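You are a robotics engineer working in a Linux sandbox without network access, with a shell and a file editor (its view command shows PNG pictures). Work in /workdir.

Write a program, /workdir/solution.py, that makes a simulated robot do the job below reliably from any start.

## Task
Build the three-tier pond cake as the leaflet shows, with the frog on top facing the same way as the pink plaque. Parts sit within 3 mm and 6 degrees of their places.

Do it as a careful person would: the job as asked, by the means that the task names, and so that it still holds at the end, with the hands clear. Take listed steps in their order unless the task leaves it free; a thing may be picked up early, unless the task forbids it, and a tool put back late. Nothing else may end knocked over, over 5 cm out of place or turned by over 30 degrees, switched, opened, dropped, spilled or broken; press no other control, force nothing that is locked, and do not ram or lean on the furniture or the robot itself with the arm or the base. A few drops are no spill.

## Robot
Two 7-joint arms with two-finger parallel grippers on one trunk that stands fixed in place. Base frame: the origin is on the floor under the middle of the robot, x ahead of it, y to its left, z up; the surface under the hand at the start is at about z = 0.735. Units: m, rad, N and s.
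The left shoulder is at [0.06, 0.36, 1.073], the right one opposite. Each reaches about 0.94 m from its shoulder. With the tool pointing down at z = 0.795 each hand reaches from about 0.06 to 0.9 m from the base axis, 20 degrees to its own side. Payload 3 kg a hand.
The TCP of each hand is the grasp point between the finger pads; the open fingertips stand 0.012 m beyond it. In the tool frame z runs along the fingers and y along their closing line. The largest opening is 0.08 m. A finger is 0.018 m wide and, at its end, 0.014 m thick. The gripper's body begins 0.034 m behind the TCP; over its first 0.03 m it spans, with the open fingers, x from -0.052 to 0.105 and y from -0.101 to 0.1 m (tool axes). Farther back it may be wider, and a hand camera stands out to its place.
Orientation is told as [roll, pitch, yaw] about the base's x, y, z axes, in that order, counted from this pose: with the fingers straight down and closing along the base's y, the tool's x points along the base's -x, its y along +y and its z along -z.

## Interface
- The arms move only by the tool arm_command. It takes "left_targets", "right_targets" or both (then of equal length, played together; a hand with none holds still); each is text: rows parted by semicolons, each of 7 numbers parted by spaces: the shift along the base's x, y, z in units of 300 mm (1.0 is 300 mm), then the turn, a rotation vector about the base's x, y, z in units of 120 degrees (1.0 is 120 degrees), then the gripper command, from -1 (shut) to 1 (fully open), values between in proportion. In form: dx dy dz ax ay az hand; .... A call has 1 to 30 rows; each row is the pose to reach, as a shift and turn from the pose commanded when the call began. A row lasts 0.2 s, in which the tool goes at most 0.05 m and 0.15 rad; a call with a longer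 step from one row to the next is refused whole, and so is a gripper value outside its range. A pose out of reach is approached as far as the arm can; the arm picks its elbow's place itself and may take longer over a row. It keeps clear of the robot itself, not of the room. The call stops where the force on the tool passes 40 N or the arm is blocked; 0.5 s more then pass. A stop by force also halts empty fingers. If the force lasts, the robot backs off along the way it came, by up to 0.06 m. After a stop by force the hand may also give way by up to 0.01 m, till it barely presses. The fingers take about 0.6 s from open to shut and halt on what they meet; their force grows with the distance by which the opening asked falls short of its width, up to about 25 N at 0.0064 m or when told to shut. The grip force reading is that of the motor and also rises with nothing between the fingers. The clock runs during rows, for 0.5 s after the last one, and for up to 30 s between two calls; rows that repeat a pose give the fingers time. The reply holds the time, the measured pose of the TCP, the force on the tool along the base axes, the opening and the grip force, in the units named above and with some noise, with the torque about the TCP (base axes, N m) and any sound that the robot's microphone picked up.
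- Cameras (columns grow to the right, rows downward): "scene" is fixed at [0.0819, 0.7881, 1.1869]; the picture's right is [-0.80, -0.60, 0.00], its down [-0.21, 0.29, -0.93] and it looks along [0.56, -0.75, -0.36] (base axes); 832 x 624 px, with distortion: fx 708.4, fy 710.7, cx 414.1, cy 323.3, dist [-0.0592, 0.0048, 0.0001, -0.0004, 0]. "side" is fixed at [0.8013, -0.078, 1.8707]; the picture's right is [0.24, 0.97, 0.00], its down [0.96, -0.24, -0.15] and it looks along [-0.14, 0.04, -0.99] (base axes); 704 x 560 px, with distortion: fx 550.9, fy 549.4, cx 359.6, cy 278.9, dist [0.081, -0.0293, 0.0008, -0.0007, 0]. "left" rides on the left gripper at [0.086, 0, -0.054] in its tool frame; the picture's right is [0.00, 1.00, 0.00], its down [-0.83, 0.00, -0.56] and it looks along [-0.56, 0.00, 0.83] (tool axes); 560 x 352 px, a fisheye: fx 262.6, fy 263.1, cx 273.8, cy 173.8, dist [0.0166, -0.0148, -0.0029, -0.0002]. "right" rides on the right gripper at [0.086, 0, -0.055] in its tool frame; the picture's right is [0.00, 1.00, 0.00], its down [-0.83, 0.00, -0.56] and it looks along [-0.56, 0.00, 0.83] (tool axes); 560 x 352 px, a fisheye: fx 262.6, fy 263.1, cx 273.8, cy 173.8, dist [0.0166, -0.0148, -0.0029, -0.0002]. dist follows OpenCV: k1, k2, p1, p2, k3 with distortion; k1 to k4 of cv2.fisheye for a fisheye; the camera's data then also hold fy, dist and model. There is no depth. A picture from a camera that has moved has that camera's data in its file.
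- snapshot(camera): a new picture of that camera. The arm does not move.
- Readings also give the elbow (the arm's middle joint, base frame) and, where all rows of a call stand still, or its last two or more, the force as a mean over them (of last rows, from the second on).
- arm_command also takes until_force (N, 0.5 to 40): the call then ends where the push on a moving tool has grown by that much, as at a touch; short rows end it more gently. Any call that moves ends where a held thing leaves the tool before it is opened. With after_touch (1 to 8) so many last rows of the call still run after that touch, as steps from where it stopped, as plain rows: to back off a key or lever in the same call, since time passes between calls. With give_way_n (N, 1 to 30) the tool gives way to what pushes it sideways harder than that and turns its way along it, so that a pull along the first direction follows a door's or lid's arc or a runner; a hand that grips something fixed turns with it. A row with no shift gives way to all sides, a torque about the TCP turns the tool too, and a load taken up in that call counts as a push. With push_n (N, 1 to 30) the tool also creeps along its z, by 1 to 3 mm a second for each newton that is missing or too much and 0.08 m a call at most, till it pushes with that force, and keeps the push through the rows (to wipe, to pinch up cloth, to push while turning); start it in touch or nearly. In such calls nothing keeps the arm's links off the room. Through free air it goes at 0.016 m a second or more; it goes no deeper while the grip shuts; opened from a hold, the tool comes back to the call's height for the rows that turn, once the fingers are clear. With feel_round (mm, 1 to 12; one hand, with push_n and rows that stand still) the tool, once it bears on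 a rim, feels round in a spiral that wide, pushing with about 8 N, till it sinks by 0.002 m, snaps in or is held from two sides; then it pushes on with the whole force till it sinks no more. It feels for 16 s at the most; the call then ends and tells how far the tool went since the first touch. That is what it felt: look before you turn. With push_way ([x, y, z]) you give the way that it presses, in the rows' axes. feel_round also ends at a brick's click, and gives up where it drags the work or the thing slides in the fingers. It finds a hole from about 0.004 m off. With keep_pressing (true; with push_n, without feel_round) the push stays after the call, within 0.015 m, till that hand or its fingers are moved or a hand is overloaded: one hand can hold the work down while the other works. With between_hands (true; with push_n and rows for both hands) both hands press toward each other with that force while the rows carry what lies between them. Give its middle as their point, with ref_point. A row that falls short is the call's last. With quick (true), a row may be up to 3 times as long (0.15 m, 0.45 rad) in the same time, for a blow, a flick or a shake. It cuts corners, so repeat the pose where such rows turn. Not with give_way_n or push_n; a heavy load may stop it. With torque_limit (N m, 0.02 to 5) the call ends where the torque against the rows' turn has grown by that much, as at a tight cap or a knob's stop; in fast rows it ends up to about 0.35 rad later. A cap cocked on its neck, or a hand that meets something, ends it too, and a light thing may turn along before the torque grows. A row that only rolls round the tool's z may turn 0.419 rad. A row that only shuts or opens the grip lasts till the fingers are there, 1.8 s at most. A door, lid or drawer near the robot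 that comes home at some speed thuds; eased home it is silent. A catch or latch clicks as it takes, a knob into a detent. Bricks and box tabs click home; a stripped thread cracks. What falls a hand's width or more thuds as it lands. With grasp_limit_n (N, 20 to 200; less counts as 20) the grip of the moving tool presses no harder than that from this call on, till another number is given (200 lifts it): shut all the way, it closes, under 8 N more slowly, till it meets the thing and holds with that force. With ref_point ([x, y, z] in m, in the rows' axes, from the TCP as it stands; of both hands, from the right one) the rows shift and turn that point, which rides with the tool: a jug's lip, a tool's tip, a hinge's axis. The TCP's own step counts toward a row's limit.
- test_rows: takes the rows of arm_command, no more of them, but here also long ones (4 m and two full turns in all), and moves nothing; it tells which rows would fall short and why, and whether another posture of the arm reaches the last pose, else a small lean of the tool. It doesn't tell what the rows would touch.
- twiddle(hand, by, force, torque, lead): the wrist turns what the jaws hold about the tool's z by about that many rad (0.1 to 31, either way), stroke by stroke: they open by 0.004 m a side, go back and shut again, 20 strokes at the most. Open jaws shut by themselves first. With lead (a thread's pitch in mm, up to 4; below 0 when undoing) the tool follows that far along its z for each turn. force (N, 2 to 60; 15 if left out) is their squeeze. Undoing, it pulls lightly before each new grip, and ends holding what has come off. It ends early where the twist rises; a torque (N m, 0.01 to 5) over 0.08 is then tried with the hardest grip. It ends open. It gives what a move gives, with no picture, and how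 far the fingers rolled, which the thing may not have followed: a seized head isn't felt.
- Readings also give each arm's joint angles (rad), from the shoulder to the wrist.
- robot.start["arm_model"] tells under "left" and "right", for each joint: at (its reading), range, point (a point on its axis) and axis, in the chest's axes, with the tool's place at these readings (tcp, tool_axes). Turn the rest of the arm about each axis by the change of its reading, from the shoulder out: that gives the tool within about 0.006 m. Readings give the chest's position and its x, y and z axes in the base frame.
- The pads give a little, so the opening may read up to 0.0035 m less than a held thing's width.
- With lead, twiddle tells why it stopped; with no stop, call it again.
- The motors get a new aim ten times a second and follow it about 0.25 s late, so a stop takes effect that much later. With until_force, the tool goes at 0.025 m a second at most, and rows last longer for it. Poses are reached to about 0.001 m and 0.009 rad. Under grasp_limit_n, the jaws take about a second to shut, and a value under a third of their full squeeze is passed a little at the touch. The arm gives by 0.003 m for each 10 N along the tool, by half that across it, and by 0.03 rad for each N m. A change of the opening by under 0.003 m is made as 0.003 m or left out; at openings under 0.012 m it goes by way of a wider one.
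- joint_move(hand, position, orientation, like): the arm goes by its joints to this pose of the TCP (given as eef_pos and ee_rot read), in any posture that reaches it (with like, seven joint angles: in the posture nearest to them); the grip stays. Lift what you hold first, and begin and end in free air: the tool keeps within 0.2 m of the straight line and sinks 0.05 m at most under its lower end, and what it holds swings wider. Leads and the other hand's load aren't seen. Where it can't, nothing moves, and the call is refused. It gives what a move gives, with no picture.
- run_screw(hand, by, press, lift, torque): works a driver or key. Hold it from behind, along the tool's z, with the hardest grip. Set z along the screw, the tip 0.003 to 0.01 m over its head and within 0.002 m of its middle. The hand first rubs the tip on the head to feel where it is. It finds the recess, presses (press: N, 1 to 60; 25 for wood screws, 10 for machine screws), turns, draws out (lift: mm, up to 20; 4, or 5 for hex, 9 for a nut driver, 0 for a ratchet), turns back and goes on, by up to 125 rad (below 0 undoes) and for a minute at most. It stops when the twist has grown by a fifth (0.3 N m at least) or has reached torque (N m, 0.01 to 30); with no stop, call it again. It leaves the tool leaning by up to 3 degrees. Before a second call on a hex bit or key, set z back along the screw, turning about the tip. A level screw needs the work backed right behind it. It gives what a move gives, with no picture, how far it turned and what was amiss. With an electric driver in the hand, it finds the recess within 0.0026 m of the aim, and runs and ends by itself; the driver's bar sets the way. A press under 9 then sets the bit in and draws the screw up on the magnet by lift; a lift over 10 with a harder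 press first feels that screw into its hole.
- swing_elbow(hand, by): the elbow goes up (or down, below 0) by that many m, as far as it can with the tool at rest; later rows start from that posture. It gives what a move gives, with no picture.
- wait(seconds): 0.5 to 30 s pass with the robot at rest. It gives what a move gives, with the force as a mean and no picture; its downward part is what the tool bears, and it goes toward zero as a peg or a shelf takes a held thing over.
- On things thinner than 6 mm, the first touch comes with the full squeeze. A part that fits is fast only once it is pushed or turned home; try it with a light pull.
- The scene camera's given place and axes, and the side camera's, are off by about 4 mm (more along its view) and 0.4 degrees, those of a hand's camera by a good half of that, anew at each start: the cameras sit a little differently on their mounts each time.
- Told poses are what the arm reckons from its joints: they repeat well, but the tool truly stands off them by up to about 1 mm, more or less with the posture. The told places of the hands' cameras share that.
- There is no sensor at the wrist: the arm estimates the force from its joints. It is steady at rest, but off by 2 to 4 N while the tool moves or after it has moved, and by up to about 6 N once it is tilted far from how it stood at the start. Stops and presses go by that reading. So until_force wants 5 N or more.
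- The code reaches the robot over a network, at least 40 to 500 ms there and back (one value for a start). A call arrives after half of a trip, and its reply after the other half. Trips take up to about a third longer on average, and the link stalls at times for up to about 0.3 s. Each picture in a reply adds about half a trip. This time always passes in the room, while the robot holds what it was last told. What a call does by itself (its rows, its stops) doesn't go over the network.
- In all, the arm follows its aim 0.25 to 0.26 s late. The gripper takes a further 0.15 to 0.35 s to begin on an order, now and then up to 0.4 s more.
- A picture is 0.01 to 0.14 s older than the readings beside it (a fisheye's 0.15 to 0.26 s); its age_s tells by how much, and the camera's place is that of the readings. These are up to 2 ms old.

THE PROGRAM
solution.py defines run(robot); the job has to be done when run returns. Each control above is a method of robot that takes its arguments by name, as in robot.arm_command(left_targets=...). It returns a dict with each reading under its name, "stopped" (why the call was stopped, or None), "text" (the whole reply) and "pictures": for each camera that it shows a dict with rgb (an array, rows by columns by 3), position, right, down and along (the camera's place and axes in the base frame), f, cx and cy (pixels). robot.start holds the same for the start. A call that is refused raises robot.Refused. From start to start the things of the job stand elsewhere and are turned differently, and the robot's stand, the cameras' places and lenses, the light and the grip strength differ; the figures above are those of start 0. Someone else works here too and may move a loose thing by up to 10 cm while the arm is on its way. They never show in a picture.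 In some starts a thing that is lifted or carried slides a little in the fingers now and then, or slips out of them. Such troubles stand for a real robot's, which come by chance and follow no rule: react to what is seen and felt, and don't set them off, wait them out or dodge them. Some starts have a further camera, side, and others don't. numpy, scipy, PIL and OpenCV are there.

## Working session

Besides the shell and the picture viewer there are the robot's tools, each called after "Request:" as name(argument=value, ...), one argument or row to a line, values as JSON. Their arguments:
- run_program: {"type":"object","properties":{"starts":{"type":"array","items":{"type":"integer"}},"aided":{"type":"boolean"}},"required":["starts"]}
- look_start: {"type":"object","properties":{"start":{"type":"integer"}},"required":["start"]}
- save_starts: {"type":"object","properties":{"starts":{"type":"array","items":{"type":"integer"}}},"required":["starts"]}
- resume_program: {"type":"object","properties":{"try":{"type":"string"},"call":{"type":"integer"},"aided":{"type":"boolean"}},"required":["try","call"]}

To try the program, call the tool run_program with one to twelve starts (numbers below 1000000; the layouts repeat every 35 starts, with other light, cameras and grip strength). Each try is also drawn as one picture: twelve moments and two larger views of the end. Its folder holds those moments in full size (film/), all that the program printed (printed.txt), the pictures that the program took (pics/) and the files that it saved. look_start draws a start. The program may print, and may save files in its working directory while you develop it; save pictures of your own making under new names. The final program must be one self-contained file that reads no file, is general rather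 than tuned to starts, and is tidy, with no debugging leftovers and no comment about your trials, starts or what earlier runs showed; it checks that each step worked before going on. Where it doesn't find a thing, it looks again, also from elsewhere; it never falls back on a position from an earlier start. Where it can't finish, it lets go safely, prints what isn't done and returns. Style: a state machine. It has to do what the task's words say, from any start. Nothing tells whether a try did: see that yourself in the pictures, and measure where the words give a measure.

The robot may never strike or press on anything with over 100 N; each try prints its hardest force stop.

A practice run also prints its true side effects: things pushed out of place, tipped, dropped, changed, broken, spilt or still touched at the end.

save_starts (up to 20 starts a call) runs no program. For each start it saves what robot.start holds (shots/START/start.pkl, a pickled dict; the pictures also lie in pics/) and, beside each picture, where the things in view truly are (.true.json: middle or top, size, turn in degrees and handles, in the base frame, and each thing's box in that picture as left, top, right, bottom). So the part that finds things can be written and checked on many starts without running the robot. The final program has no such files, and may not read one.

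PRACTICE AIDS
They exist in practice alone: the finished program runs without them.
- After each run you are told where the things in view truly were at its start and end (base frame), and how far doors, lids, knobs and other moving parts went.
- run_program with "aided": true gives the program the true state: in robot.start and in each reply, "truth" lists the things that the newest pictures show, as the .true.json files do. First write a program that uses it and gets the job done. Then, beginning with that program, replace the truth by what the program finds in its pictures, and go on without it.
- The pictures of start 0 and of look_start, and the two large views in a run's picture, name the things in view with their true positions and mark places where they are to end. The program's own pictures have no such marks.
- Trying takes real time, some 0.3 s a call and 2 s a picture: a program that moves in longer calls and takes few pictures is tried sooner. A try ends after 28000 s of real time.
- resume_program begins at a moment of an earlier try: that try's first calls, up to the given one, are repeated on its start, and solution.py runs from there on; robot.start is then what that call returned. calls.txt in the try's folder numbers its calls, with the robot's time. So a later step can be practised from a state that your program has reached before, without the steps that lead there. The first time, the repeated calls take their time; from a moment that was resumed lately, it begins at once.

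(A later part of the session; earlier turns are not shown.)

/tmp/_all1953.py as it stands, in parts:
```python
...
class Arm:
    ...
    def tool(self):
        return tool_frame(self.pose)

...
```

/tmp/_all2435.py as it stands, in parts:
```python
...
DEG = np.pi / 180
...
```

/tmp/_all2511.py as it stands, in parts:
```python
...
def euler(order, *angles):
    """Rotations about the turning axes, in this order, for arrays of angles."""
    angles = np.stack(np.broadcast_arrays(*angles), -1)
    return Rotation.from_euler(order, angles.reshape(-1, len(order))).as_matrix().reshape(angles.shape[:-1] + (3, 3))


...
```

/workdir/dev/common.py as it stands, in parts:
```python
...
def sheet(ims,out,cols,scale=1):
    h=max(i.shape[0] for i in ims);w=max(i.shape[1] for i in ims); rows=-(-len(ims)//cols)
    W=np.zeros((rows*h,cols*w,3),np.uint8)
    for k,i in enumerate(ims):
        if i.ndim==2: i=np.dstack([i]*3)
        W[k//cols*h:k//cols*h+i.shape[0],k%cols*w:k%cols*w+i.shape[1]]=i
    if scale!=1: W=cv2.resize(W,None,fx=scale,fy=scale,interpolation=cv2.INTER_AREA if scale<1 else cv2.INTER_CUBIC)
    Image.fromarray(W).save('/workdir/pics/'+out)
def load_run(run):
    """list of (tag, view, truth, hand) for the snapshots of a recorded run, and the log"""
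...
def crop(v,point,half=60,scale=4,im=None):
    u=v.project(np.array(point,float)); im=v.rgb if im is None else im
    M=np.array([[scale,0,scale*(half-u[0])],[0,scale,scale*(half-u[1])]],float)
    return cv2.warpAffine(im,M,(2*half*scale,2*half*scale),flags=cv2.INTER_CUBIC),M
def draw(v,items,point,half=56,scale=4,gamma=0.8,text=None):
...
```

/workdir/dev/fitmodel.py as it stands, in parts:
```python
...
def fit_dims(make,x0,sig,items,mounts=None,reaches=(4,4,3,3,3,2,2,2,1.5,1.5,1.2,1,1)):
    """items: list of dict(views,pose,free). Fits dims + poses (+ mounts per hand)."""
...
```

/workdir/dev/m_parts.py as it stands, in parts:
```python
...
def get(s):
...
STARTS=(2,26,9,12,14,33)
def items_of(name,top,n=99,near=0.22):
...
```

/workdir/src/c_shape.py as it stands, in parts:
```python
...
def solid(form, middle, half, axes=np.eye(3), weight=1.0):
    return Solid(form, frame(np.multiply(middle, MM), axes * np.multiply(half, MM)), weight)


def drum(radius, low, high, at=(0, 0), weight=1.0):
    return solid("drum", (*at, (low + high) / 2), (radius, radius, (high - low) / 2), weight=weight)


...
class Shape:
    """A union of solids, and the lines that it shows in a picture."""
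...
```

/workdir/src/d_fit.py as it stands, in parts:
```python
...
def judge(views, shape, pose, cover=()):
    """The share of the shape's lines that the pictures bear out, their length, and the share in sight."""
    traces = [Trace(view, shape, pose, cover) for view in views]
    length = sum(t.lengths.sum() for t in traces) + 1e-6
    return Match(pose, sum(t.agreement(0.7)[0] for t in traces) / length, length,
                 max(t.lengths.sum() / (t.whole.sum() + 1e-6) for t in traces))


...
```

```bash
cd /workdir; cat src/c_shape.py src/d_fit.py
```

```text
# ---------------------------------------------------------------- shapes

# A solid is the unit ball, cylinder or cube under a linear map. Its sizes are given in millimetres.
Solid = namedtuple("Solid", "form map weight")
ROUND = {"egg": (1, 1, 1), "drum": (1, 1, 0), "disc": (1, 1, 0), "block": (0, 0, 0)}
Outline = namedtuple("Outline", "points tangents weights")


def solid(form, middle, half, axes=np.eye(3), weight=1.0):
    return Solid(form, frame(np.multiply(middle, MM), axes * np.multiply(half, MM)), weight)


def drum(radius, low, high, at=(0, 0), weight=1.0):
    return solid("drum", (*at, (low + high) / 2), (radius, radius, (high - low) / 2), weight=weight)


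def disc(radius, height, at=(0, 0), weight=1.0):
    """A round mark on a level face."""
    return solid("disc", (*at, height), (radius, radius, 0.01), weight=weight)


def ring_of(count, radius, first=0.0):
    return radius * heading(first + np.arange(count) * 2 * np.pi / count)[:, :2]


def circle(count):
    angles = np.arange(count) * 2 * np.pi / count
    return heading(angles), heading(angles + np.pi / 2) * 2 * np.pi / count


def stroke(middle, direction, count):
    steps = (np.arange(count) + 0.5) * 2 / count - 1
    return middle + steps[:, None] * direction, np.tile(direction * 2 / count, (count, 1))


class Shape:
    """A union of solids, and the lines that it shows in a picture."""

    def __init__(self, solids):
        self.solids = solids
        self.maps = np.array([s.map for s in solids])
        self.half = np.linalg.norm(self.maps[:, :3, :3], axis=1)
        self.unmaps = np.linalg.inv(self.maps)
        self.round = np.array([ROUND[s.form] for s in solids])[:, None]
        self.core = np.array([1 - 0.2 * MM / half if s.form != "disc" else np.full(3, 1e-3)
                              for s, half in zip(solids, self.half)])[:, None]
        self.rough_outlines = {}

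    def hides(self, eye, points):
        """Which of the points lie behind the shape or in it, seen from the eye."""
        start = apply(self.unmaps, eye[None]) / self.core
        way = apply(self.unmaps, points) / self.core - start + 1e-9
        a, b, c = (dot(u * self.round, v) for u, v in ((way, way), (start, way), (start, start)))
        a = a + 1e-9
        square = b * b - a * (c - 1)
        root = np.sqrt(np.maximum(square, 0))
        enter = np.maximum((-b - root) / a, ((-np.sign(way) - start) / way).max(-1))
        leave = np.minimum((-b + root) / a, ((np.sign(way) - start) / way).min(-1))
        return ((square > 0) & (enter < np.minimum(leave, 1)) & (leave > 0)).any(0)

    @staticmethod
    def _lines(form, half, eye):
        """Points and tangents on the lines of a unit solid."""
        def count(size):
            return int(np.clip(size / (2.5 * MM), 2, 14 + size / (12 * MM)))

        points, tangents = circle(3 * count(half[0] + half[1]) + 4)
        if form == "egg":
            basis = np.linalg.svd(eye[None])[2][1:] * np.sqrt(max(1 - 1 / (eye @ eye), 0))
            return [(eye / (eye @ eye) + points[:, :2] @ basis, tangents[:, :2] @ basis)]
        if form == "disc":
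            return [(points, tangents)]
        if form == "block":
            axes = np.eye(3)
            return [stroke(u * axes[k - 1] + v * axes[k - 2], axes[k], count(2 * half[k]))
                    for k in range(3) for u in (-1, 1) for v in (-1, 1)]
        toward, spread = np.arctan2(eye[1], eye[0]), np.arccos(1 / max(np.hypot(eye[0], eye[1]), 1))
        return ([(points + end * UP, tangents) for end in (-1, 1)]
                + [stroke(heading(toward + side * spread), UP, count(2 * half[2])) for side in (-1, 1) if spread])

    def outline(self, eye):
        """The lines that an eye at this place in the shape's frame sees."""
        parts = [(apply(s.map, points), tangents @ s.map[:3, :3].T, np.full(len(points), s.weight))
                 for s, half, there in zip(self.solids, self.half, apply(self.unmaps, eye[None])[:, 0]) if s.weight
                 for points, tangents in self._lines(s.form, half, there)]
        points, tangents, weights = (np.concatenate(column) for column in zip(*parts))
        seen = ~self.hides(eye, points)
        return Outline(points[seen], tangents[seen], weights[seen])

    def rough_outline(self, eye):
        """The outline for an eye in about that direction."""
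        key = tuple(np.round(unit(eye) * 5).astype(int))
        if key not in self.rough_outlines:
            self.rough_outlines[key] = self.outline(unit(np.array(key, float)) * 0.25)
        return self.rough_outlines[key]

    @cached_property
    def skin(self):
        """Points that cover the surface."""
        points = []
        for s, half in zip(self.solids, self.half):
            ticks = [np.linspace(-1, 1, int(size / MM) + 3) for size in half]
            faces = [grid(*ticks[:k], [-1.0, 1.0], *ticks[k + 1:]).reshape(-1, 3) for k in range(3)]
            cube, is_round = np.concatenate(faces), np.array(ROUND[s.form], bool)
            if is_round.any():
                cube[:, is_round] = unit(cube[:, is_round]) * abs(cube[:, is_round]).max(1, keepdims=True)
            points.append(apply(s.map, cube))
        return np.concatenate(points)


# ---------------------------------------------------------------- fitting shapes to pictures

def slide(direction, spread):
    """A freedom of a fit: a shift of about this spread."""
    freedom = np.zeros((4, 4))
    freedom[:3, 3] = np.multiply(direction, spread)
    return freedom


def pivot(axis, point, spread):
    """A freedom of a fit: a turn of about this spread."""
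    freedom = np.zeros((4, 4))
    freedom[:3, :3] = np.cross(np.eye(3), np.multiply(axis, spread))
    freedom[:3, 3] = -freedom[:3, :3] @ point
    return freedom


def slides(spreads, axes=np.eye(3)):
    return [slide(axis, spread) for axis, spread in zip(axes.T, spreads)]


def pivots(spreads, point, axes=np.eye(3)):
    return [pivot(axis, point, spread) for axis, spread in zip(axes.T, spreads)]


def motion(freedoms, amounts):
    return expm(np.tensordot(amounts, freedoms, 1))


class Trace:
    """The lines of a shape at a pose as they lie in one view."""

    def __init__(self, view, shape, pose, cover=(), rough=False):
        eye = (view.eye - pose[:3, 3]) @ pose[:3, :3]
        outline = shape.rough_outline(eye) if rough else shape.outline(eye)
        self.view, self.points = view, apply(pose, outline.points)
        self.pixels = view.project(self.points)
        tangents = (view.project(self.points + 0.1 * outline.tangents @ pose[:3, :3].T) - self.pixels) * 10
        self.normals = unit(tangents[:, ::-1] * (1, -1))
        self.whole = np.linalg.norm(tangents, axis=1) * outline.weights
        self.lengths = self.whole * (view.sample(view.valid, self.pixels) > 0.9)
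        for other, there in cover:
            back = np.linalg.inv(there)
            self.lengths = self.lengths * ~other.hides(apply(back, view.eye[None])[0], apply(back, self.points))
        self.doubled = np.c_[self.normals[:, 0] ** 2 - self.normals[:, 1] ** 2, 2 * self.normals.prod(1)]

    def moves(self, shifts):
        """The pixels by which each point moves with each of these shifts of the shape."""
        rates = (self.view.project(self.points + np.eye(3)[:, None] * MM) - self.pixels) / MM
        return (shifts.astype(np.float32) @ rates.reshape(3, -1).astype(np.float32)).reshape(len(shifts), -1, 2)

    def agreement(self, blur, shifts=np.zeros((1, 3))):
        """The length of line that the picture bears out, for each of these shifts."""
        found = self.view.sample(self.view.grain(blur), self.pixels.astype(np.float32) + self.moves(shifts))
        return found.reshape(len(shifts), -1) @ (self.doubled * self.lengths[:, None]).ravel().astype(np.float32)

    def misses(self, reach):
        """How far across each line the picture's nearest edge lies, and how much that counts."""
        steps = np.arange(-2.5 * reach - 0.5, 2.5 * reach + 1, 0.5)
        across = self.pixels[:, None] + steps[:, None] * self.normals[:, None]
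        strength = np.sqrt(np.maximum(dot(self.view.sample(self.view.edges, across), self.doubled[:, None]), 0))
        before, here, after = strength[:, :-2], strength[:, 1:-1], strength[:, 2:]
        miss = steps[1:-1] + 0.25 * (before - after) / np.minimum(before + after - 2 * here, -1e-9)
        trust = ((here >= before) & (here > after)) * here ** 2 / (here ** 2 + 1) * np.exp(-0.5 * (miss / reach) ** 2)
        best = np.arange(len(trust)), trust.argmax(1)
        return np.clip(miss[best], steps[0], steps[-1]), trust[best] * self.lengths / 3

    def rates(self, freedoms):
        """How many pixels each line moves across itself with each freedom."""
        moved = self.view.project(self.points + 0.01 * apply(np.array(freedoms), self.points))
        return dot(moved - self.pixels, self.normals).T * 100


def solve(rows, amounts):
    """The next amounts of a fit's freedoms, from (rates, misses, weights) of its traces."""
    rates, misses, weights = (np.concatenate(column) for column in zip(*rows))
    normal = rates.T @ (rates * weights[:, None]) + np.eye(len(amounts))
    return amounts + np.linalg.solve(normal, rates.T @ (weights * misses) - amounts)


def refine(views, shape, pose, freedoms, cover=(), reaches=(2.5, 2, 1.5, 1.2, 1)):
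    """The pose near the given one at which the shape's lines lie best on the pictures' edges."""
    amounts = np.zeros(len(freedoms))
    for reach in reaches:
        traces = [Trace(view, shape, motion(freedoms, amounts) @ pose, cover) for view in views]
        amounts = solve([(t.rates(freedoms), *t.misses(reach)) for t in traces], amounts)
    return motion(freedoms, amounts) @ pose


Match = namedtuple("Match", "pose quality length shown")


def judge(views, shape, pose, cover=()):
    """The share of the shape's lines that the pictures bear out, their length, and the share in sight."""
    traces = [Trace(view, shape, pose, cover) for view in views]
    length = sum(t.lengths.sum() for t in traces) + 1e-6
    return Match(pose, sum(t.agreement(0.7)[0] for t in traces) / length, length,
                 max(t.lengths.sum() / (t.whole.sum() + 1e-6) for t in traces))


def search(views, shape, poses, shifts, blur, rough=True):
    """Each pose moved by its best shift, with how well it fits there; the best come first."""
    found = []
    for pose in poses:
        traces = [Trace(view, shape, pose, rough=rough) for view in views]
        total = sum(t.agreement(blur, shifts) for t in traces) / (sum(t.lengths.sum() for t in traces) + 1e-6)
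        found.append((total.max(), shifted(pose, shifts[total.argmax()])))
    return sorted(found, key=lambda item: -item[0])


def square(half, step, axes=np.eye(3)[:2]):
    ticks = np.arange(-round(half / step), round(half / step) + 1) * step
    return grid(ticks, ticks).reshape(-1, 2) @ axes


def calibrate(views, shape, pose):
    """Finds how each hand's camera sits on its mount, with the pose of a shape that both cameras see."""
    loose = slides([0.005] * 2) + [pivot(UP, pose[:3, 3], 2 * DEG)]
    play = slides([0.002, 0.002, 0.003]) + pivots([0.3 * DEG] * 3, np.zeros(3))
    amounts, nearby = np.zeros(15), square(0.01, 0.001)
    for reach in (None, None, 2, 1.5, 1.2, 1, 0):
        mounts = {hand: motion(play, amounts[first:first + 6]) for hand, first in zip(HANDS, (3, 9))}
        found, rows = motion(loose, amounts[:3]) @ pose, []
        for view in views:
            view.pose = view.told @ mounts[view.hand]
            trace = Trace(view, shape, found)
            rates = np.zeros((len(trace.points), 15))
            columns = np.r_[0:3, np.arange(6) + 3 + 6 * HANDS.index(view.hand)]
            rates[:, columns] = trace.rates(loose + [-view.pose @ f @ np.linalg.inv(view.pose) for f in play])
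            if reach:
                rows.append((rates, *trace.misses(reach)))
            else:
                best = trace.agreement(1.2, nearby).argmax()
                rows.append((rates, dot(trace.moves(nearby[[best]])[0], trace.normals), trace.lengths / 30))
        amounts = solve(rows, amounts)
    return found, mounts
```

```bash
cd /workdir; cat src/f_arm.py dev/common.py dev/fitmodel.py dev/m_parts.py dev/m_frog.py dev/recorder.py dev/build.sh
```

```text
# ---------------------------------------------------------------- arms

# An arm is always used with its elbow up. Its six angles are then: the bearing of its plane, the rise of
# the upper arm, the dip of the forearm, and the wrist's roll, bend and twist.
SHOULDERS = {"left": np.array([0.06, 0.36, 1.073]), "right": np.array([0.06, -0.36, 1.073])}
SIDE = {"left": 1, "right": -1}
UPPER_ARM, FOREARM, WRIST_OFFSET, HAND_LENGTH = 0.3266, 0.3928, 0.088, 0.207
UPPER_KINK, FORE_KINK = 14.6 * DEG, 12.1 * DEG
TWIST_RANGE = (-3.48, 1.91)
HAND_TO_TOOL = np.array([[0.0, 0, 1], [0, 1, 0], [-1, 0, 0]])
WIDE = 0.08
Links = namedtuple("Links", "elbow wrist fore_axes flange tool")


def reach_to(hand, wrist):
    """The first three angles that put the wrist there, and its distance from the shoulder."""
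    line = wrist - SHOULDERS[hand]
    stretch = np.linalg.norm(line, axis=-1)
    slope = np.arcsin(line[..., 2] / stretch)
    rise, dip = (np.arccos(np.clip((a * a + stretch ** 2 - b * b) / (2 * a * stretch), -1, 1))
                 for a, b in ((UPPER_ARM, FOREARM), (FOREARM, UPPER_ARM)))
    return np.arctan2(line[..., 1], line[..., 0]), rise + slope, dip - slope, stretch


def angles_for(hand, tools):
    """The arm's angles at these tool frames, and whether it gets there with room to spare."""
    along, across, front = (axis[..., None, :] for axis in np.moveaxis(tools[..., :3, :3] @ HAND_TO_TOOL.T, -1, 0))
    flange = tools[..., None, :3, 3] - HAND_LENGTH * along

    def solve(twist):
        out = front * np.cos(twist)[..., None] - across * np.sin(twist)[..., None]
        hinge = np.cross(out, along)
        bearing, rise, dip, stretch = reach_to(hand, flange - WRIST_OFFSET * out)
        forearm = heading(bearing) * np.cos(dip + FORE_KINK)[..., None] - UP * np.sin(dip + FORE_KINK)[..., None]
        level = heading(bearing + np.pi / 2)
        roll = np.arctan2(dot(np.cross(level, hinge), forearm), dot(level, hinge))
        bend = np.arctan2(dot(forearm, out), dot(forearm, along))
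        return np.stack(np.broadcast_arrays(bearing, rise, dip, roll, bend, twist), -1), dot(forearm, hinge), stretch

    twists = SIDE[hand] * np.linspace(*TWIST_RANGE, 28)
    angles, skew, _ = solve(twists)
    roots = (skew[..., 1:] * skew[..., :-1] <= 0) & (angles[..., 1:, 4] > -0.6)
    best = np.where(roots, abs(angles[..., 1:, 3]), 9).argmin(-1)[..., None]
    before, after = (abs(np.take_along_axis(skew, best + k, -1)) for k in (0, 1))
    angles, _, stretch = solve(twists[best] + (twists[1] - twists[0]) * before / (before + after + 1e-12))
    angles, stretch = angles[..., 0, :], stretch[..., 0]
    roll, bend = abs(angles[..., 3]), angles[..., 4]
    return angles, (roots.any(-1) & (stretch > 0.23) & (stretch < 0.698) & (bend > -0.4) & (bend < 2.8)
                    & (roll < np.where(bend > 0.3, 2.3, 0.5)))


def links_at(hand, angles):
    bearing, rise, dip, roll, bend, twist = np.moveaxis(angles, -1, 0)
    elbow = SHOULDERS[hand] + UPPER_ARM * euler("ZY", bearing, -rise)[..., 0]
    wrist = elbow + FOREARM * euler("ZY", bearing, dip)[..., 0]
    fore_axes = euler("ZYX", bearing, dip + FORE_KINK, roll)
    flange = wrist + WRIST_OFFSET * (fore_axes @ euler("Y", bend))[..., 2]
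    axes = fore_axes @ euler("YX", bend, -twist) @ HAND_TO_TOOL
    return Links(elbow, wrist, fore_axes, flange, frame(flange + HAND_LENGTH * axes[..., 2], axes))


def joints_of(hand, angles):
    """The robot's seven joint angles for the arm's six."""
    bearing, rise, dip, roll, bend, twist = angles
    side = SIDE[hand]
    return [float(q) for q in (-side * bearing, np.pi / 2 - rise - UPPER_KINK, 0, rise + dip + UPPER_KINK + FORE_KINK,
                               -side * roll, bend, side * twist)]


class Arm:
    """An arm with its gripper and its camera."""

    def __init__(self, robot, hand):
        self.robot, self.hand = robot, hand
        self.asked = WIDE
        self.mount = np.eye(4)
        self._read(robot.start)

    def _read(self, reply):
        roll, pitch, yaw = reply[f"{self.hand}_ee_rot"]
        self.tool = frame(reply[f"{self.hand}_eef_pos"], tool_axes(yaw, -pitch, roll))
        self.opening = reply[f"{self.hand}_opening"]
        self.force = np.array(reply[f"{self.hand}_ft_force"])
        self.stopped = reply.get("stopped")

    def _way(self, tool):
        return tool[:3, 3] - self.tool[:3, 3], Rotation.from_matrix(tool[:3, :3] @ self.tool[:3, :3].T).as_rotvec()

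    def at(self, tool, shift, angle):
        way = self._way(tool)
        return np.linalg.norm(way[0]) < shift and np.linalg.norm(way[1]) < angle

    def _rows(self, tool, step=0.04, rest=0, **options):
        """Moves straight to the tool frame; False where the robot stopped on the way."""
        shift, vector = self._way(tool)
        count = min(int(max(np.linalg.norm(shift) / step, np.linalg.norm(vector) / 0.12)) + 1, 30 - rest)
        way, jaws = np.r_[shift / 0.3, vector / (120 * DEG)], np.clip(self.asked / 0.04 - 1, -1, 1)
        rows = (np.r_[way * min(k / count, 1), jaws] for k in range(1, count + rest + 1))
        text = ";".join(" ".join(f"{number:.5f}" for number in row) for row in rows)
        self._read(self.robot.arm_command(**{f"{self.hand}_targets": text}, **options))
        return not self.stopped

    def _check(self, tool):
        if self.stopped or not self.at(tool, 0.008, 0.06):
            raise Trouble(f"the {self.hand} arm did not get there: {self.stopped or 'it fell short'}")

    def go(self, tool):
        """Moves straight through free air."""
        self._rows(tool, rest=1)
        self._check(tool)

    def swing(self, tool):
        """Moves through free air by its joints."""
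        axes = Rotation.from_matrix(tool[:3, :3] @ tool_axes(0, 0))
        self._read(self.robot.joint_move(hand=self.hand, position=tool[:3, 3].tolist(),
                                         orientation=axes.as_euler("xyz").tolist(),
                                         like=joints_of(self.hand, angles_for(self.hand, tool)[0])))
        self._check(tool)

    def settle(self, tool):
        """Moves straight to the tool frame as exactly as it can."""
        for _ in range(4):
            if not self.at(tool, 0.0004, 0.008):
                self._rows(tool)
        self._check(tool)

    def feel_to(self, tool, force):
        """Moves gently toward the tool frame; False where it met something first."""
        return self._rows(tool, step=0.005, until_force=force)

    def set_jaws(self, opening):
        self.asked = opening
        self._rows(self.tool, rest=2, grasp_limit_n=20)

    def look(self):
        reply = self.robot.snapshot(camera=self.hand)
        return View(reply["pictures"][self.hand], self.hand, self.tool, self.opening, self.mount)
import sys, glob, json, pickle, time
sys.path.insert(0,'/workdir/dev')
from PIL import Image
def _src(names):
    return ''.join(open(f).read() for f in sorted(glob.glob('/workdir/src/*.py')) if f.split('/')[-1][0] in names)
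import os
_f='/tmp/_all%d.py'%os.getpid(); open(_f,'w').write(_src('abcdefghijk'))
exec(compile(open(_f).read(),_f,'exec'))
from cam import start as load_start, truth as load_truth
def tool_of(r,h): return frame(r[h+'_eef_pos'],Rotation.from_euler('xyz',r[h+'_ee_rot']).as_matrix()@np.diag([-1.,1,-1]))
def start_views(s):
    st=load_start(s)
    return {c:View(p,c,tool_of(st,c) if c in HANDS else None,0.08) for c,p in st['pictures'].items()}
def sheet(ims,out,cols,scale=1):
    h=max(i.shape[0] for i in ims);w=max(i.shape[1] for i in ims); rows=-(-len(ims)//cols)
    W=np.zeros((rows*h,cols*w,3),np.uint8)
    for k,i in enumerate(ims):
        if i.ndim==2: i=np.dstack([i]*3)
        W[k//cols*h:k//cols*h+i.shape[0],k%cols*w:k%cols*w+i.shape[1]]=i
    if scale!=1: W=cv2.resize(W,None,fx=scale,fy=scale,interpolation=cv2.INTER_AREA if scale<1 else cv2.INTER_CUBIC)
    Image.fromarray(W).save('/workdir/pics/'+out)
def load_run(run):
    """list of (tag, view, truth, hand) for the snapshots of a recorded run, and the log"""
    d=f'/workdir/runs/{run}'; L=pickle.load(open(d+'/log.pkl','rb'))
    files=[f for f in sorted(glob.glob(d+'/pics/*.png'),key=lambda f:int(f.split('/')[-1].split('_')[0]) if f.split('/')[-1][0].isdigit() else -1) if f.split('/')[-1][0].isdigit() and not f.split('/')[-1].startswith('000')]
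    out=[]; last=L[0][2]; k=0
    for i,(n,kw,r,tag) in enumerate(L):
        if 'left_eef_pos' in r: last=r
        if n=='snapshot':
            c=kw['camera']; f=files[k]; k+=1; assert f.endswith(c+'.png'),(f,c)
            p=dict(r['pictures'][c]); p['rgb']=np.array(Image.open(f).convert('RGB'))
            v=View(p,c,tool_of(last,c),last[c+'_opening']) if c in HANDS else View(p,c,None,0)
            v.picture=p; v.call=i; v.file=f; v.hand=c; v.tag=tag; v.truth=r.get('truth',[])
            out.append(v)
    return out,L
def crop(v,point,half=60,scale=4,im=None):
    u=v.project(np.array(point,float)); im=v.rgb if im is None else im
    M=np.array([[scale,0,scale*(half-u[0])],[0,scale,scale*(half-u[1])]],float)
    return cv2.warpAffine(im,M,(2*half*scale,2*half*scale),flags=cv2.INTER_CUBIC),M
def draw(v,items,point,half=56,scale=4,gamma=0.8,text=None):
    im,M=crop(v,point,half,scale); im=(255*(im/255)**gamma).astype(np.uint8)
    for it in items:
        t=Trace(v,it[0],it[1]); col=it[2] if len(it)>2 else (255,0,0)
        for u,n,l in zip(t.pixels,t.normals,t.lengths):
            if l<=0: continue
            d=np.array([n[1],-n[0]])*min(l,2)*0.35
            a,b=[tuple(int(x) for x in np.round((M[:,:2]@q+M[:,2])*16)) for q in (u-d,u+d)]
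            cv2.line(im,a,b,col,1,cv2.LINE_AA,4)
    if text: cv2.putText(im,str(text),(3,14),0,0.45,(255,255,0),1,cv2.LINE_AA)
    return im
from common import *
def fit_dims(make,x0,sig,items,mounts=None,reaches=(4,4,3,3,3,2,2,2,1.5,1.5,1.2,1,1)):
    """items: list of dict(views,pose,free). Fits dims + poses (+ mounts per hand)."""
    x0=np.array(x0,float); sig=np.array(sig,float)*np.ones(len(x0))
    MF=slides([2*MM]*3)+pivots([0.3*DEG]*3,np.zeros(3))
    keys=sorted({getattr(v,'mk',v.hand) for it in items for v in it['views']}) if mounts else []
    n=len(x0); off=[n]
    for it in items: off.append(off[-1]+len(it['free']))
    a=np.zeros(off[-1]+6*len(keys))
    for reach in reaches:
        x=x0+a[:n]*sig; S=make(x); rows=[]
        others=[make(x+0.01*sig*np.eye(n)[k]) for k in range(n)]
        for i,it in enumerate(items):
            it['fit']=pose=motion(it['free'],a[off[i]:off[i+1]])@it['pose']
            for v in it['views']:
                if keys:
                    m=off[-1]+6*keys.index(getattr(v,'mk',v.hand)); v.pose=v.told@motion(MF,a[m:m+6])
                t=Trace(v,S,pose); R=np.zeros((len(t.points),len(a)))
                R[:,off[i]:off[i+1]]=t.rates(it['free'])
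                if keys: R[:,m:m+6]=t.rates([-v.pose@G@np.linalg.inv(v.pose) for G in MF])
                loc=apply(np.linalg.inv(pose),t.points)
                U=apply(S.unmaps,loc)  # P,N,3
                rr=np.sqrt(dot(U*S.round,U)); d=np.maximum(rr,(abs(U)*(1-S.round)).max(-1))
                isdisc=np.array([s.form=='disc' for s in S.solids])[:,None]
                own=np.where(isdisc,abs(rr-1)+1e-3*abs(U[...,2]),abs(d-1)+1e-7).argmin(0); u=U[own,np.arange(len(own))]
                for k,O in enumerate(others):
                    q=np.einsum('nij,nj->ni',O.maps[own][:,:3,:3],u)+O.maps[own][:,:3,3]
                    R[:,k]=dot(v.project(apply(pose,q))-t.pixels,t.normals)*100
                rows.append((R,*t.misses(reach)))
        a=solve(rows,a)
    x=x0+a[:n]*sig
    if keys: print('mounts',{k:np.round(a[off[-1]+6*i:off[-1]+6*i+6]*[2,2,2,.3,.3,.3],2) for i,k in enumerate(keys)})
    return x,make(x)
from fitmodel import *
np.set_printoptions(precision=1,suppress=True,linewidth=200)
def cake(p=(126,7,108,70.5,5.3,71,2.9,71)):
    rb,hb,r,h,hi,zi,ho,zo=p
    S=[drum(rb,0,hb,weight=0.3),drum(r,hb,h,weight=0.3)]
    for at in ring_of(4,42.5,np.pi/4): S+=[disc(8.1,71.7,at),disc(hi,zi,at,0.5)]
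    for a in (0,50,-50,100,-100,148,-148,180):
        at=88*heading(np.array(a*DEG))[:2]; S+=[disc(5.6,71.7,at),disc(ho,zo,at,0.5)]
    return Shape(S)
RUNS={}
def get(s):
    if s not in RUNS:
        V,L=load_run(f'011_start{s}')
        t=[t for t in L[0][2]['truth'] if 'large' in t['name']][0]
        pose=standing(*t['centre'][:2],0.735,(t['yaw']-90)*DEG)
        f=f'/tmp/mounts{s}.pkl'
        if not os.path.exists(f):
            pickle.dump(calibrate([v for v in V if v.tag[0] in('calib','survey') and gap(v.eye,pose[:3,3])<0.3],cake(),pose),open(f,'wb'))
        fit,M=pickle.load(open(f,'rb'))
        for v in V: v.pose=v.told@M[v.hand]
        RUNS[s]=(V,L,fit,pose,M)
    return RUNS[s]
STARTS=(2,26,9,12,14,33)
def items_of(name,top,n=99,near=0.22):
    out=[]
    for s in STARTS:
        V=get(s)[0]
        for v in V:
            if v.tag[0]=='close' and name in v.tag[1]:
                t=[t for t in v.truth if name in t['name'] and gap(t['centre'],v.tag[2])<0.002]
                if not t or abs(t[0]['foot_top_z'][1]-0.735-top*MM)>0.002 or t[0]['tilt']>5: continue
                t=t[0]; pose=standing(*t['centre'][:2],0.735,(t['yaw']-90)*DEG)
                vs=[v]+[w for w in V if w is not v and w.tag[0]=='close' and np.linalg.norm(w.eye-t['centre'])<near and any(gap(u['centre'],t['centre'])<0.002 for u in w.truth) and w.sample(w.valid,w.project(np.array(t['centre'])))>0.9][:2]
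                out.append(dict(views=vs,pose=pose,free=slides([0.6*MM,0.6*MM,0.2*MM])+[pivot(UP,pose[:3,3],0.4*DEG)]))
    return out[:n]
if __name__=='__main__':
    items=[]
    for s in STARTS:
        V,L,fit,pose,M=get(s)
        print(s,(fit-pose)[:3,3]*1000,{h:np.r_[M[h][:3,3]*1000,Rotation.from_matrix(M[h][:3,:3]).as_rotvec()/DEG*10] for h in M})
        items.append(dict(views=[v for v in V if v.tag[0] in('calib','survey') and gap(v.eye,pose[:3,3])<0.35],pose=fit,free=slides([0.1*MM]*2)))
    x,S=fit_dims(cake,(126,7,108,70.5,5.3,71.3,2.9,71.3),0.7,items,reaches=(2,2,1.5,1,1)); print(x)
    ims=[draw(v,[(S,items[k]['fit'])],items[k]['pose'][:3,3]+[0,0,0.05],130,2) for k in (0,1,2) for v in items[k]['views'][:2]]
    sheet(ims,'o.png',3)
from fitmodel import *
np.set_printoptions(precision=1,suppress=True,linewidth=200)
V,L=load_run('013_start0')
def frog(p):
    it=iter(p); n=lambda k:[next(it) for _ in range(k)]
    S=[]
    for _ in range(2):
        x,z,a,b,c=n(5); S.append(solid('egg',(x,0,z),(a,b,c)))
    x,z,a,b,e=n(5); S.append(solid('disc',(x,0,z),(a,b,0.01),euler('Y',np.pi/2-e*DEG)))
    for _ in range(2):
        x,y,z,a,b,c=n(6); S+=[solid('egg',(x,s*y,z),(a,b,c)) for s in (1,-1)]
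    y,=n(1)
    for _ in range(3):
        x,z,r=n(3); S+=[solid('egg',(x,s*y,z),(r,r,r)) for s in (1,-1)]
    return Shape(S)
x0=[-1,12,13,13.5,12, 2,26,12.5,14,7, 12.3,12,6.5,8,0, -4,12,6,8,4,6, 12,9,2,4,3,2, 7.5, 5,34.5,4.5, 7,34.8,3.7, 10,35.3,1.6]
views=[v for v in V if v.tag and v.tag[0]=='frog'][:6]
pose=standing(0.540,-0.346,0.735,-160*DEG)
items=[dict(views=views,pose=pose,free=slides([0.4*MM,0.4*MM,0.2*MM])+[pivot(UP,pose[:3,3],0.5*DEG)])]
ims=[draw(v,[(frog(x0),pose)],pose[:3,3]+[0,0,0.022],60,3) for v in views]
x,S=fit_dims(frog,x0,1.5,items,True)
print(x); print(judge(views,S,items[0]['fit'])[1:])
ims+=[draw(v,[(S,items[0]['fit'])],pose[:3,3]+[0,0,0.022],60,3) for v in views]
sheet(ims,'o.png',6,0.9)


# ---- development only: records every call
import pickle as _pickle, time as _time


class _Recorder:
    def __init__(self, robot):
        self._robot, self.Refused, self.start = robot, robot.Refused, robot.start
        self.log = [("start", {}, self._light(robot.start), None)]
        self.tag = None
        self.t0 = _time.time()

    @staticmethod
    def _light(reply):
        r = dict(reply)
        r["pictures"] = {c: {k: v for k, v in p.items() if k != "rgb"} for c, p in (reply.get("pictures") or {}).items()}
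        return r

    def __getattr__(self, name):
        def call(**kw):
            t = _time.time()
            try:
                reply = getattr(self._robot, name)(**kw)
            except self.Refused as e:
                self.log.append((name, kw, {"refused": str(e)}, self.tag))
                raise
            light = self._light(reply)
            light["wall"] = (t - self.t0, _time.time() - t)
            self.log.append((name, kw, light, self.tag))
            return reply
        return call


_run = run


def run(robot):
    rec = _Recorder(robot)
    try:
        _run(rec)
    finally:
        _pickle.dump(rec.log, open("log.pkl", "wb"))
        print("calls", len(rec.log), "wall", round(_time.time() - rec.t0), "in calls", round(sum(l[2].get("wall", (0, 0))[1] for l in rec.log)))
#!/bin/bash
# usage: build.sh [extra files]; writes solution.py = src + extras + recorder
cd /workdir; cat src/*.py "$@" dev/recorder.py > solution.py; python -m py_compile solution.py && wc -l solution.py
```

```bash
cd /workdir; cat > dev/show_parts.py <<'E'
from m_parts import *
V,L,_,_,_=get(2)
print(sorted({t['name'] for s in STARTS for v in get(s)[0] for t in v.truth}))
for s in STARTS:
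    print(s,[(v.tag[1][:14]) for v in get(s)[0] if v.tag[0]=='close'])
ims=[]
for name,top in (('white',37),('pink',39),('yellow',39),('pillar',61),('frog',38),('small',51),('pad',15)):
    it=items_of(name,top); print(name,len(it))
    for i in it[:3]:
        ims.append(crop(i['views'][0],i['pose'][:3,3]+[0,0,top/2000],50,3)[0])
sheet(ims,'o.png',6,0.85)
E
cd dev; python show_parts.py; cat ../shots/0/pics/*left*.true.json | head -60
```

```text
['cake pillar', 'large show cake', 'lily pad', 'middle cake tier', 'pink sugar lily', 'small cake tier', 'sugar frog', 'white sugar lily', 'yellow sugar lily']
2 ['yellow sugar l', 'small cake tie', 'cake pillar', 'middle cake ti', 'cake pillar', 'white sugar li']
26 ['white sugar li', 'cake pillar', 'cake pillar', 'cake pillar', 'middle cake ti', 'small cake tie', 'cake pillar', 'lily pad', 'white sugar li', 'sugar frog', 'pink sugar lil', 'yellow sugar l', 'white sugar li', 'yellow sugar l', 'pink sugar lil']
9 ['cake pillar', 'cake pillar', 'lily pad', 'cake pillar', 'small cake tie', 'middle cake ti', 'cake pillar', 'pink sugar lil', 'sugar frog', 'yellow sugar l', 'pink sugar lil', 'white sugar li', 'white sugar li', 'yellow sugar l']
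12 ['cake pillar', 'cake pillar', 'small cake tie', 'middle cake ti', 'lily pad', 'cake pillar', 'white sugar li', 'white sugar li', 'pink sugar lil', 'white sugar li']
14 ['cake pillar', 'middle cake ti', 'lily pad', 'cake pillar', 'cake pillar', 'small cake tie', 'small cake tie', 'pink sugar lil', 'cake pillar', 'yellow sugar l', 'white sugar li', 'yellow sugar l', 'white sugar li', 'pink sugar lil', 'white sugar li']
33 ['cake pillar', 'middle cake ti', 'cake pillar', 'small cake tie', 'cake pillar', 'lily pad', 'yellow sugar l', 'yellow sugar l', 'sugar frog', 'white sugar li', 'white sugar li', 'pink sugar lil', 'pink sugar lil', 'white sugar li']
white 13
pink 8
yellow 8
pillar 18
frog 3
small 6
pad 5
{"time_s": 0.0, "things": [{"name": "large show cake", "centre": [0.685, 0.02, 0.771], "size": [0.254, 0.254, 0.072], "yaw": -90.0, "tilt": 0, "foot_top_z": [0.735, 0.807], "box": [128, 80, 264, 219]}, {"name": "cake pillar", "centre": [0.826, 0.407, 0.765], "size": [0.02, 0.02, 0.061], "yaw": 55.0, "tilt": 0, "foot_top_z": [0.735, 0.796], "box": [378, 203, 395, 228]}, {"name": "cake pillar", "centre": [0.91, 0.291, 0.765], "size": [0.02, 0.02, 0.061], "yaw": 166.0, "tilt": 0, "foot_top_z": [0.735, 0.796], "box": [323, 231, 336, 255]}, {"name": "cake pillar", "centre": [0.497, 0.27, 0.765], "size": [0.02, 0.02, 0.061], "yaw": 54.0, "tilt": 0, "foot_top_z": [0.735, 0.796], "box": [335, 38, 357, 58]}, {"name": "cake pillar", "centre": [0.541, 0.418, 0.765], "size": [0.02, 0.02, 0.061], "yaw": 71.0, "tilt": 0, "foot_top_z": [0.735, 0.796], "box": [415, 74, 441, 96]}, {"name": "middle cake tier", "centre": [0.726, 0.274, 0.787], "size": [0.134, 0.134, 0.105], "yaw": -89.0, "tilt": 0, "foot_top_z": [0.735, 0.84], "box": [294, 138, 366, 209]}, {"name": "small cake tier", "centre":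 [0.875, 0.168, 0.76], "size": [0.055, 0.055, 0.051], "yaw": 46.0, "tilt": 0, "foot_top_z": [0.735, 0.786], "box": [262, 214, 288, 242]}, {"name": "lily pad", "centre": [0.66, 0.436, 0.742], "size": [0.053, 0.053, 0.015], "yaw": -27.0, "tilt": 0, "foot_top_z": [0.735, 0.75], "box": [400, 126, 427, 155]}, {"name": "sugar frog", "centre": [0.54, -0.346, 0.754], "size": [0.032, 0.03, 0.039], "yaw": -70.0, "tilt": 0, "foot_top_z": [0.735, 0.774], "box": [24, 87, 45, 110]}, {"name": "white sugar lily", "centre": [0.822, -0.387, 0.753], "size": [0.022, 0.022, 0.037], "yaw": -168.0, "tilt": 0, "foot_top_z": [0.735, 0.772], "box": [57, 198, 69, 211]}, {"name": "pink sugar lily", "centre": [0.505, 0.1, 0.755], "size": [0.027, 0.027, 0.039], "yaw": -91.0, "tilt": 0, "foot_top_z": [0.735, 0.774], "box": [213, 38, 241, 64]}, {"name": "yellow sugar lily", "centre": [0.478, -0.034, 0.755], "size": [0.027, 0.027, 0.039], "yaw": 38.0, "tilt": 0, "foot_top_z": [0.735, 0.774], "box": [128, 28, 156, 58]}, {"name": "white sugar lily", "centre": [0.675, -0.135, 0.753], "size": [0.022, 0.022, 0.037], "yaw": 15.0, "tilt": 0, "foot_top_z": [0.735, 0.772], "box": [111, 146, 125, 161]}, {"name": "yellow sugar lily", "centre": [0.528, -0.259, 0.755], "size": [0.027, 0.027, 0.039], "yaw": 44.0, "tilt": 0, "foot_top_z": [0.735, 0.774], "box": [44, 79, 64, 103]}, {"name": "white sugar lily", "centre": [0.501, 0.183, 0.753], "size": [0.022, 0.022, 0.037], "yaw": 33.0, "tilt": 0, "foot_top_z": [0.735, 0.772], "box": [275, 37, 296, 57]}, {"name": "pink sugar lily", "centre": [0.511, -0.097, 0.755], "size": [0.027, 0.027, 0.039], "yaw": -45.0, "tilt": 0, "foot_top_z": [0.735, 0.774], "box": [101, 54, 126, 81]}]}
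```

View /workdir/pics/o.png

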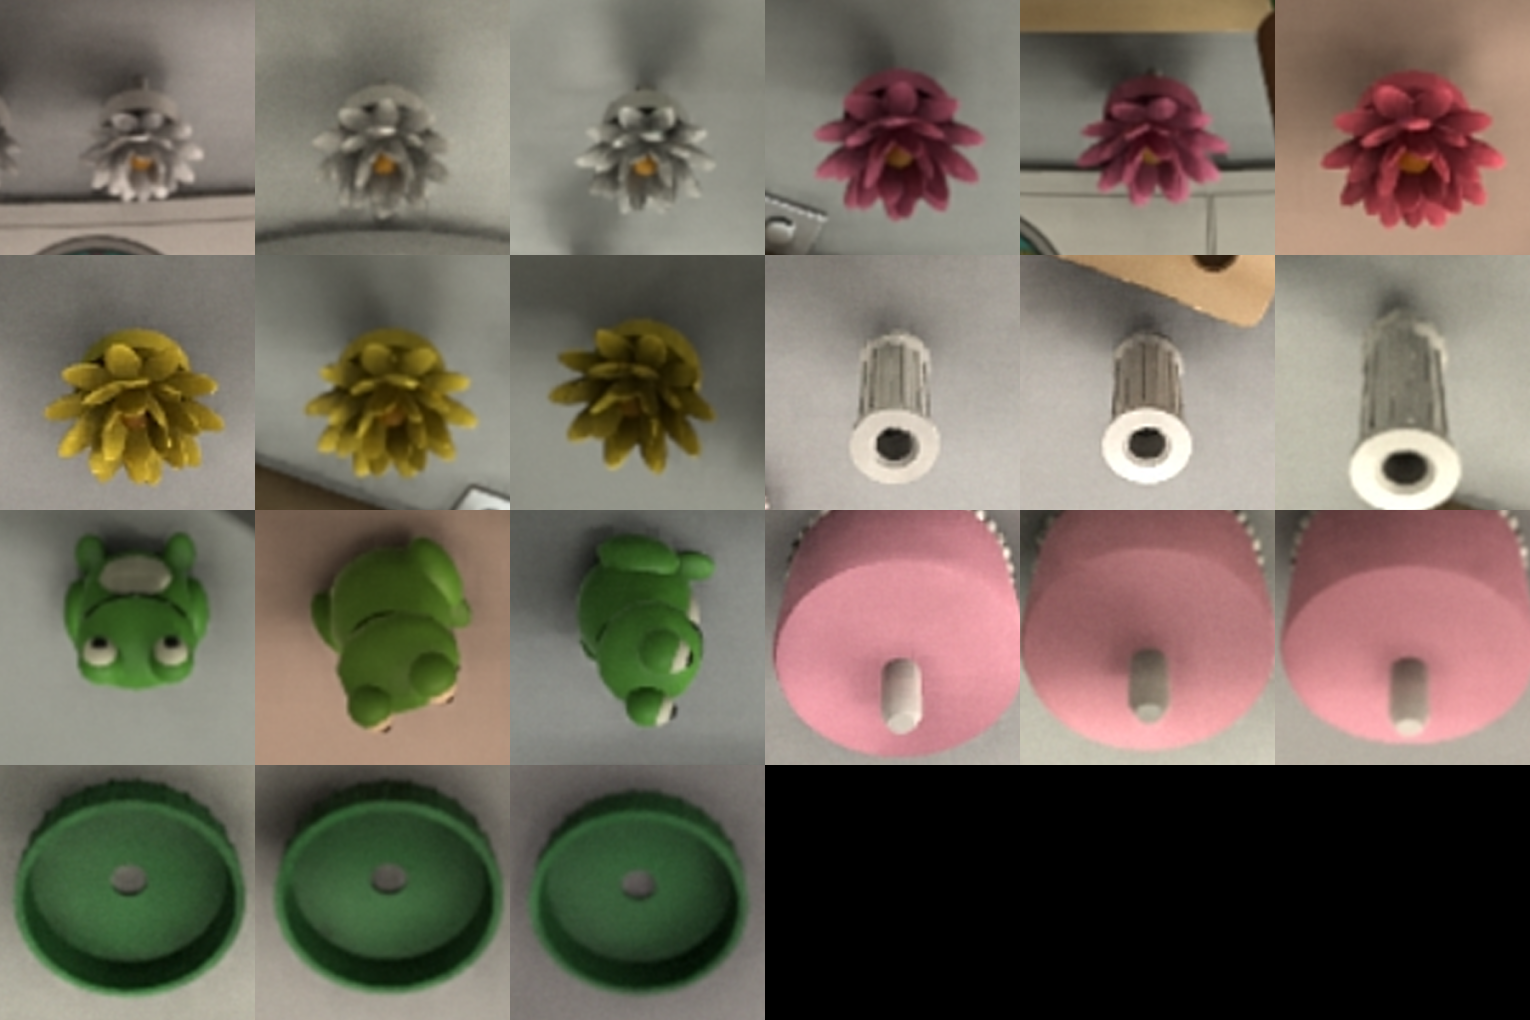

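```bash
cd /workdir; cat > dev/m_lily.py <<'E'
from m_parts import *
def lily(p,first=(0,0,0)):
    rb,zb,rc,zc=p[:4]
    S=[drum(2.25,0,15,weight=1),drum(rb,15,zb,weight=0.7),solid('egg',(0,0,zc),(rc,rc,rc*0.7))]
    for k,n in enumerate((10,8,6)):
        r,z,a,b,c,e=p[4+6*k:10+6*k]
        for j in range(n):
            an=first[k]*DEG+j*2*np.pi/n
            S.append(solid('egg',(r*np.cos(an),r*np.sin(an),z),(a,b,c),euler('ZY',an,-e*3*DEG)))
    return Shape(S)
X={'pink':[13,25,4,33, 11.5,29,8,3.8,1.3,10, 7.5,31,7.5,3.5,1.3,17, 4,33,6.5,3,1.3,23],
   'white':[10.5,25,3.5,32, 9.5,28.5,6.7,3.2,1.1,10, 6.3,30,6.3,3,1.1,17, 3.4,31.5,5.5,2.5,1.1,23]}
if __name__=='__main__':
    V,L=load_run('013_start0')
    print([(i,v.tag) for i,v in enumerate(V)])
    ims=[]
    for v in V:
        if v.tag and v.tag[0] in('white','pink'):
            p=(0.501,0.183,0.765) if v.tag[0]=='white' else (0.505,0.1,0.765)
            if 'held' in str(v.tag): p=v.tool[:3,3]
            ims.append(crop(v,p,50,4)[0])
    sheet(ims,'o.png',5,0.8)
E
cd dev; python m_lily.py
```

```text
[(0, ('white', 'top')), (1, ('pink', 'top')), (2, ('white', 'grasp')), (3, ('white', 'held')), (4, ('frog', 'top')), (5, ('frog', 20)), (6, ('frog', 65)), (7, ('frog', 110)), (8, ('frog', -25)), (9, ('frog', 'held', 20, 0.765)), (10, ('frog', 'held', 20, 0.752)), (11, ('frog', 'held', 65, 0.765)), (12, ('frog', 'held', 110, 0.765)), (13, ('frog', 'held', 110, 0.752)), (14, ('rush', 0)), (15, ('rush', 60)), (16, ('rush', 'grasp')), (17, ('rush', 'held')), (18, None), (19, ('rush', 'touch'))]
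```

View /workdir/pics/o.png

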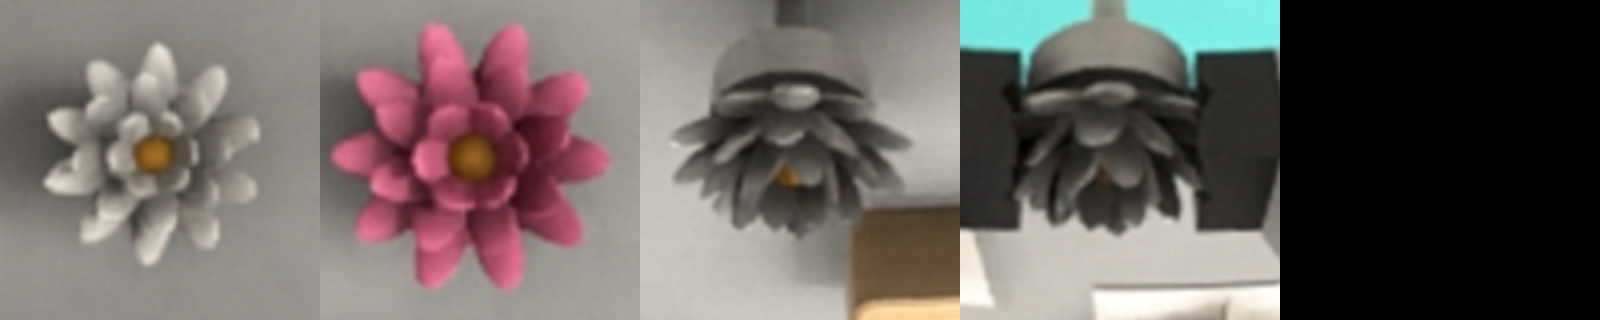

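```bash
cd /workdir; cat > dev/m_lily2.py <<'E'
from m_lily import *
it=items_of('pink',39)+items_of('yellow',39)
for i in it: i['views']=i['views'][:1]
first=[0,0,0]
for k,n in enumerate((10,8,6)):
    sc=[]
    for ph in np.arange(0,360/n,3):
        f=list(first); f[k]=ph; S=lily(X['pink'],f)
        sc.append((np.mean([judge(i['views'],S,i['pose']).quality for i in it]),ph))
    print(k,[(round(a,3),b) for a,b in sc]); first[k]=max(sc)[1]
mk=lambda p:lily(p[:-3],np.array(p[-3:])*3)
t=time.time()
x,S=fit_dims(mk,X['pink']+[f/3 for f in first],[1]*22+[1]*3,it,reaches=(3,2.5,2,2,1.5,1.5,1.2,1,1)); print(x,time.time()-t)
print([round(judge(i['views'],S,i['fit']).quality,2) for i in it]); print(np.array([(i['fit']-i['pose'])[:3,3]*1000 for i in it]).T)
ims=[draw(i['views'][0],[(S,i['fit'])],i['pose'][:3,3]+[0,0,0.025],42,4,0.7) for i in it[::3]]
it=items_of('white',37)
for i in it: i['views']=i['views'][:1]
x0=x.copy(); x0[:22]=X['white']
x,S=fit_dims(mk,x0,[1]*22+[0.5]*3,it,reaches=(3,2.5,2,2,1.5,1.5,1.2,1,1)); print(x,time.time()-t)
print([round(judge(i['views'],S,i['fit']).quality,2) for i in it]); print(np.array([(i['fit']-i['pose'])[:3,3]*1000 for i in it]).T)
ims+=[draw(i['views'][0],[(S,i['fit'])],i['pose'][:3,3]+[0,0,0.025],42,4,0.7) for i in it[::3]]
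sheet(ims[:12],'o.png',4)
E
cd dev; python m_lily2.py
```

```text
0 [(np.float64(0.018), np.float64(0.0)), (np.float64(0.018), np.float64(3.0)), (np.float64(0.025), np.float64(6.0)), (np.float64(0.042), np.float64(9.0)), (np.float64(0.061), np.float64(12.0)), (np.float64(0.08), np.float64(15.0)), (np.float64(0.102), np.float64(18.0)), (np.float64(0.113), np.float64(21.0)), (np.float64(0.107), np.float64(24.0)), (np.float64(0.086), np.float64(27.0)), (np.float64(0.056), np.float64(30.0)), (np.float64(0.03), np.float64(33.0))]
1 [(np.float64(0.113), np.float64(0.0)), (np.float64(0.116), np.float64(3.0)), (np.float64(0.121), np.float64(6.0)), (np.float64(0.128), np.float64(9.0)), (np.float64(0.131), np.float64(12.0)), (np.float64(0.137), np.float64(15.0)), (np.float64(0.142), np.float64(18.0)), (np.float64(0.146), np.float64(21.0)), (np.float64(0.147), np.float64(24.0)), (np.float64(0.142), np.float64(27.0)), (np.float64(0.139), np.float64(30.0)), (np.float64(0.131), np.float64(33.0)), (np.float64(0.124), np.float64(36.0)), (np.float64(0.117), np.float64(39.0)), (np.float64(0.113), np.float64(42.0))]
2 [(np.float64(0.147), np.float64(0.0)), (np.float64(0.145), np.float64(3.0)), (np.float64(0.146), np.float64(6.0)), (np.float64(0.149), np.float64(9.0)), (np.float64(0.149), np.float64(12.0)), (np.float64(0.149), np.float64(15.0)), (np.float64(0.15), np.float64(18.0)), (np.float64(0.153), np.float64(21.0)), (np.float64(0.155), np.float64(24.0)), (np.float64(0.157), np.float64(27.0)), (np.float64(0.158), np.float64(30.0)), (np.float64(0.157), np.float64(33.0)), (np.float64(0.156), np.float64(36.0)), (np.float64(0.157), np.float64(39.0)), (np.float64(0.157), np.float64(42.0)), (np.float64(0.154), np.float64(45.0)), (np.float64(0.154), np.float64(48.0)), (np.float64(0.151), np.float64(51.0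)), (np.float64(0.15), np.float64(54.0)), (np.float64(0.149), np.float64(57.0))]
[12.4 22.1  3.9 33.8 10.8 26.6  9.2  3.3  1.1 10.2  8.1 29.5  8.3  3.3  1.  17.6  5.  30.9  7.1  3.1  0.9 24.9  5.9  5.8 11.8] 1.6208126544952393
[np.float64(0.44), np.float64(0.29), np.float64(0.39), np.float64(0.44), np.float64(0.42), np.float64(0.34), np.float64(0.33), np.float64(0.33), np.float64(0.43), np.float64(0.42), np.float64(0.45), np.float64(0.48), np.float64(0.41), np.float64(0.42), np.float64(0.4), np.float64(0.4)]
[[-1.2 -0.7  0.8  0.   1.9  2.   0.2 -0.1  1.6 -0.5 -1.7 -1.   0.4  1.7  0.3  0.4]
 [ 0.8  0.9  1.9  1.6  2.1  0.5 -0.4 -0.9  0.6  1.7  1.   1.9  1.8  0.9 -0.3 -0.3]
 [-0.  -0.1  0.   0.1  0.3  0.1  0.1  0.   0.1 -0.  -0.3  0.   0.   0.1 -0.  -0. ]]
[ 9.4 22.6  2.7 30.7  9.2 27.3  7.   2.7  1.6 10.9  6.7 29.7  6.   2.8  0.9 16.8  3.4 29.5  6.3  3.   1.1 22.9  6.1  5.8 11.6] 3.578185796737671
[np.float64(-0.01), np.float64(0.22), np.float64(0.25), np.float64(0.22), np.float64(0.28), np.float64(0.24), np.float64(0.24), np.float64(0.16), np.float64(0.24), np.float64(0.1), np.float64(0.28), np.float64(0.23), np.float64(0.23)]
[[ 0.9  0.1 -1.6 -0.5 -0.   0.6  0.6  0.6  1.2  1.3 -0.5 -0.5 -0.7]
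 [-0.2  0.1  0.7  1.6  1.   0.9  1.3  0.8  0.6  0.5  1.4 -0.2 -0.5]
 [ 0.1 -0.   0.   0.  -0.1  0.1  0.1 -0.   0.   0.   0.  -0.1 -0.1]]
```

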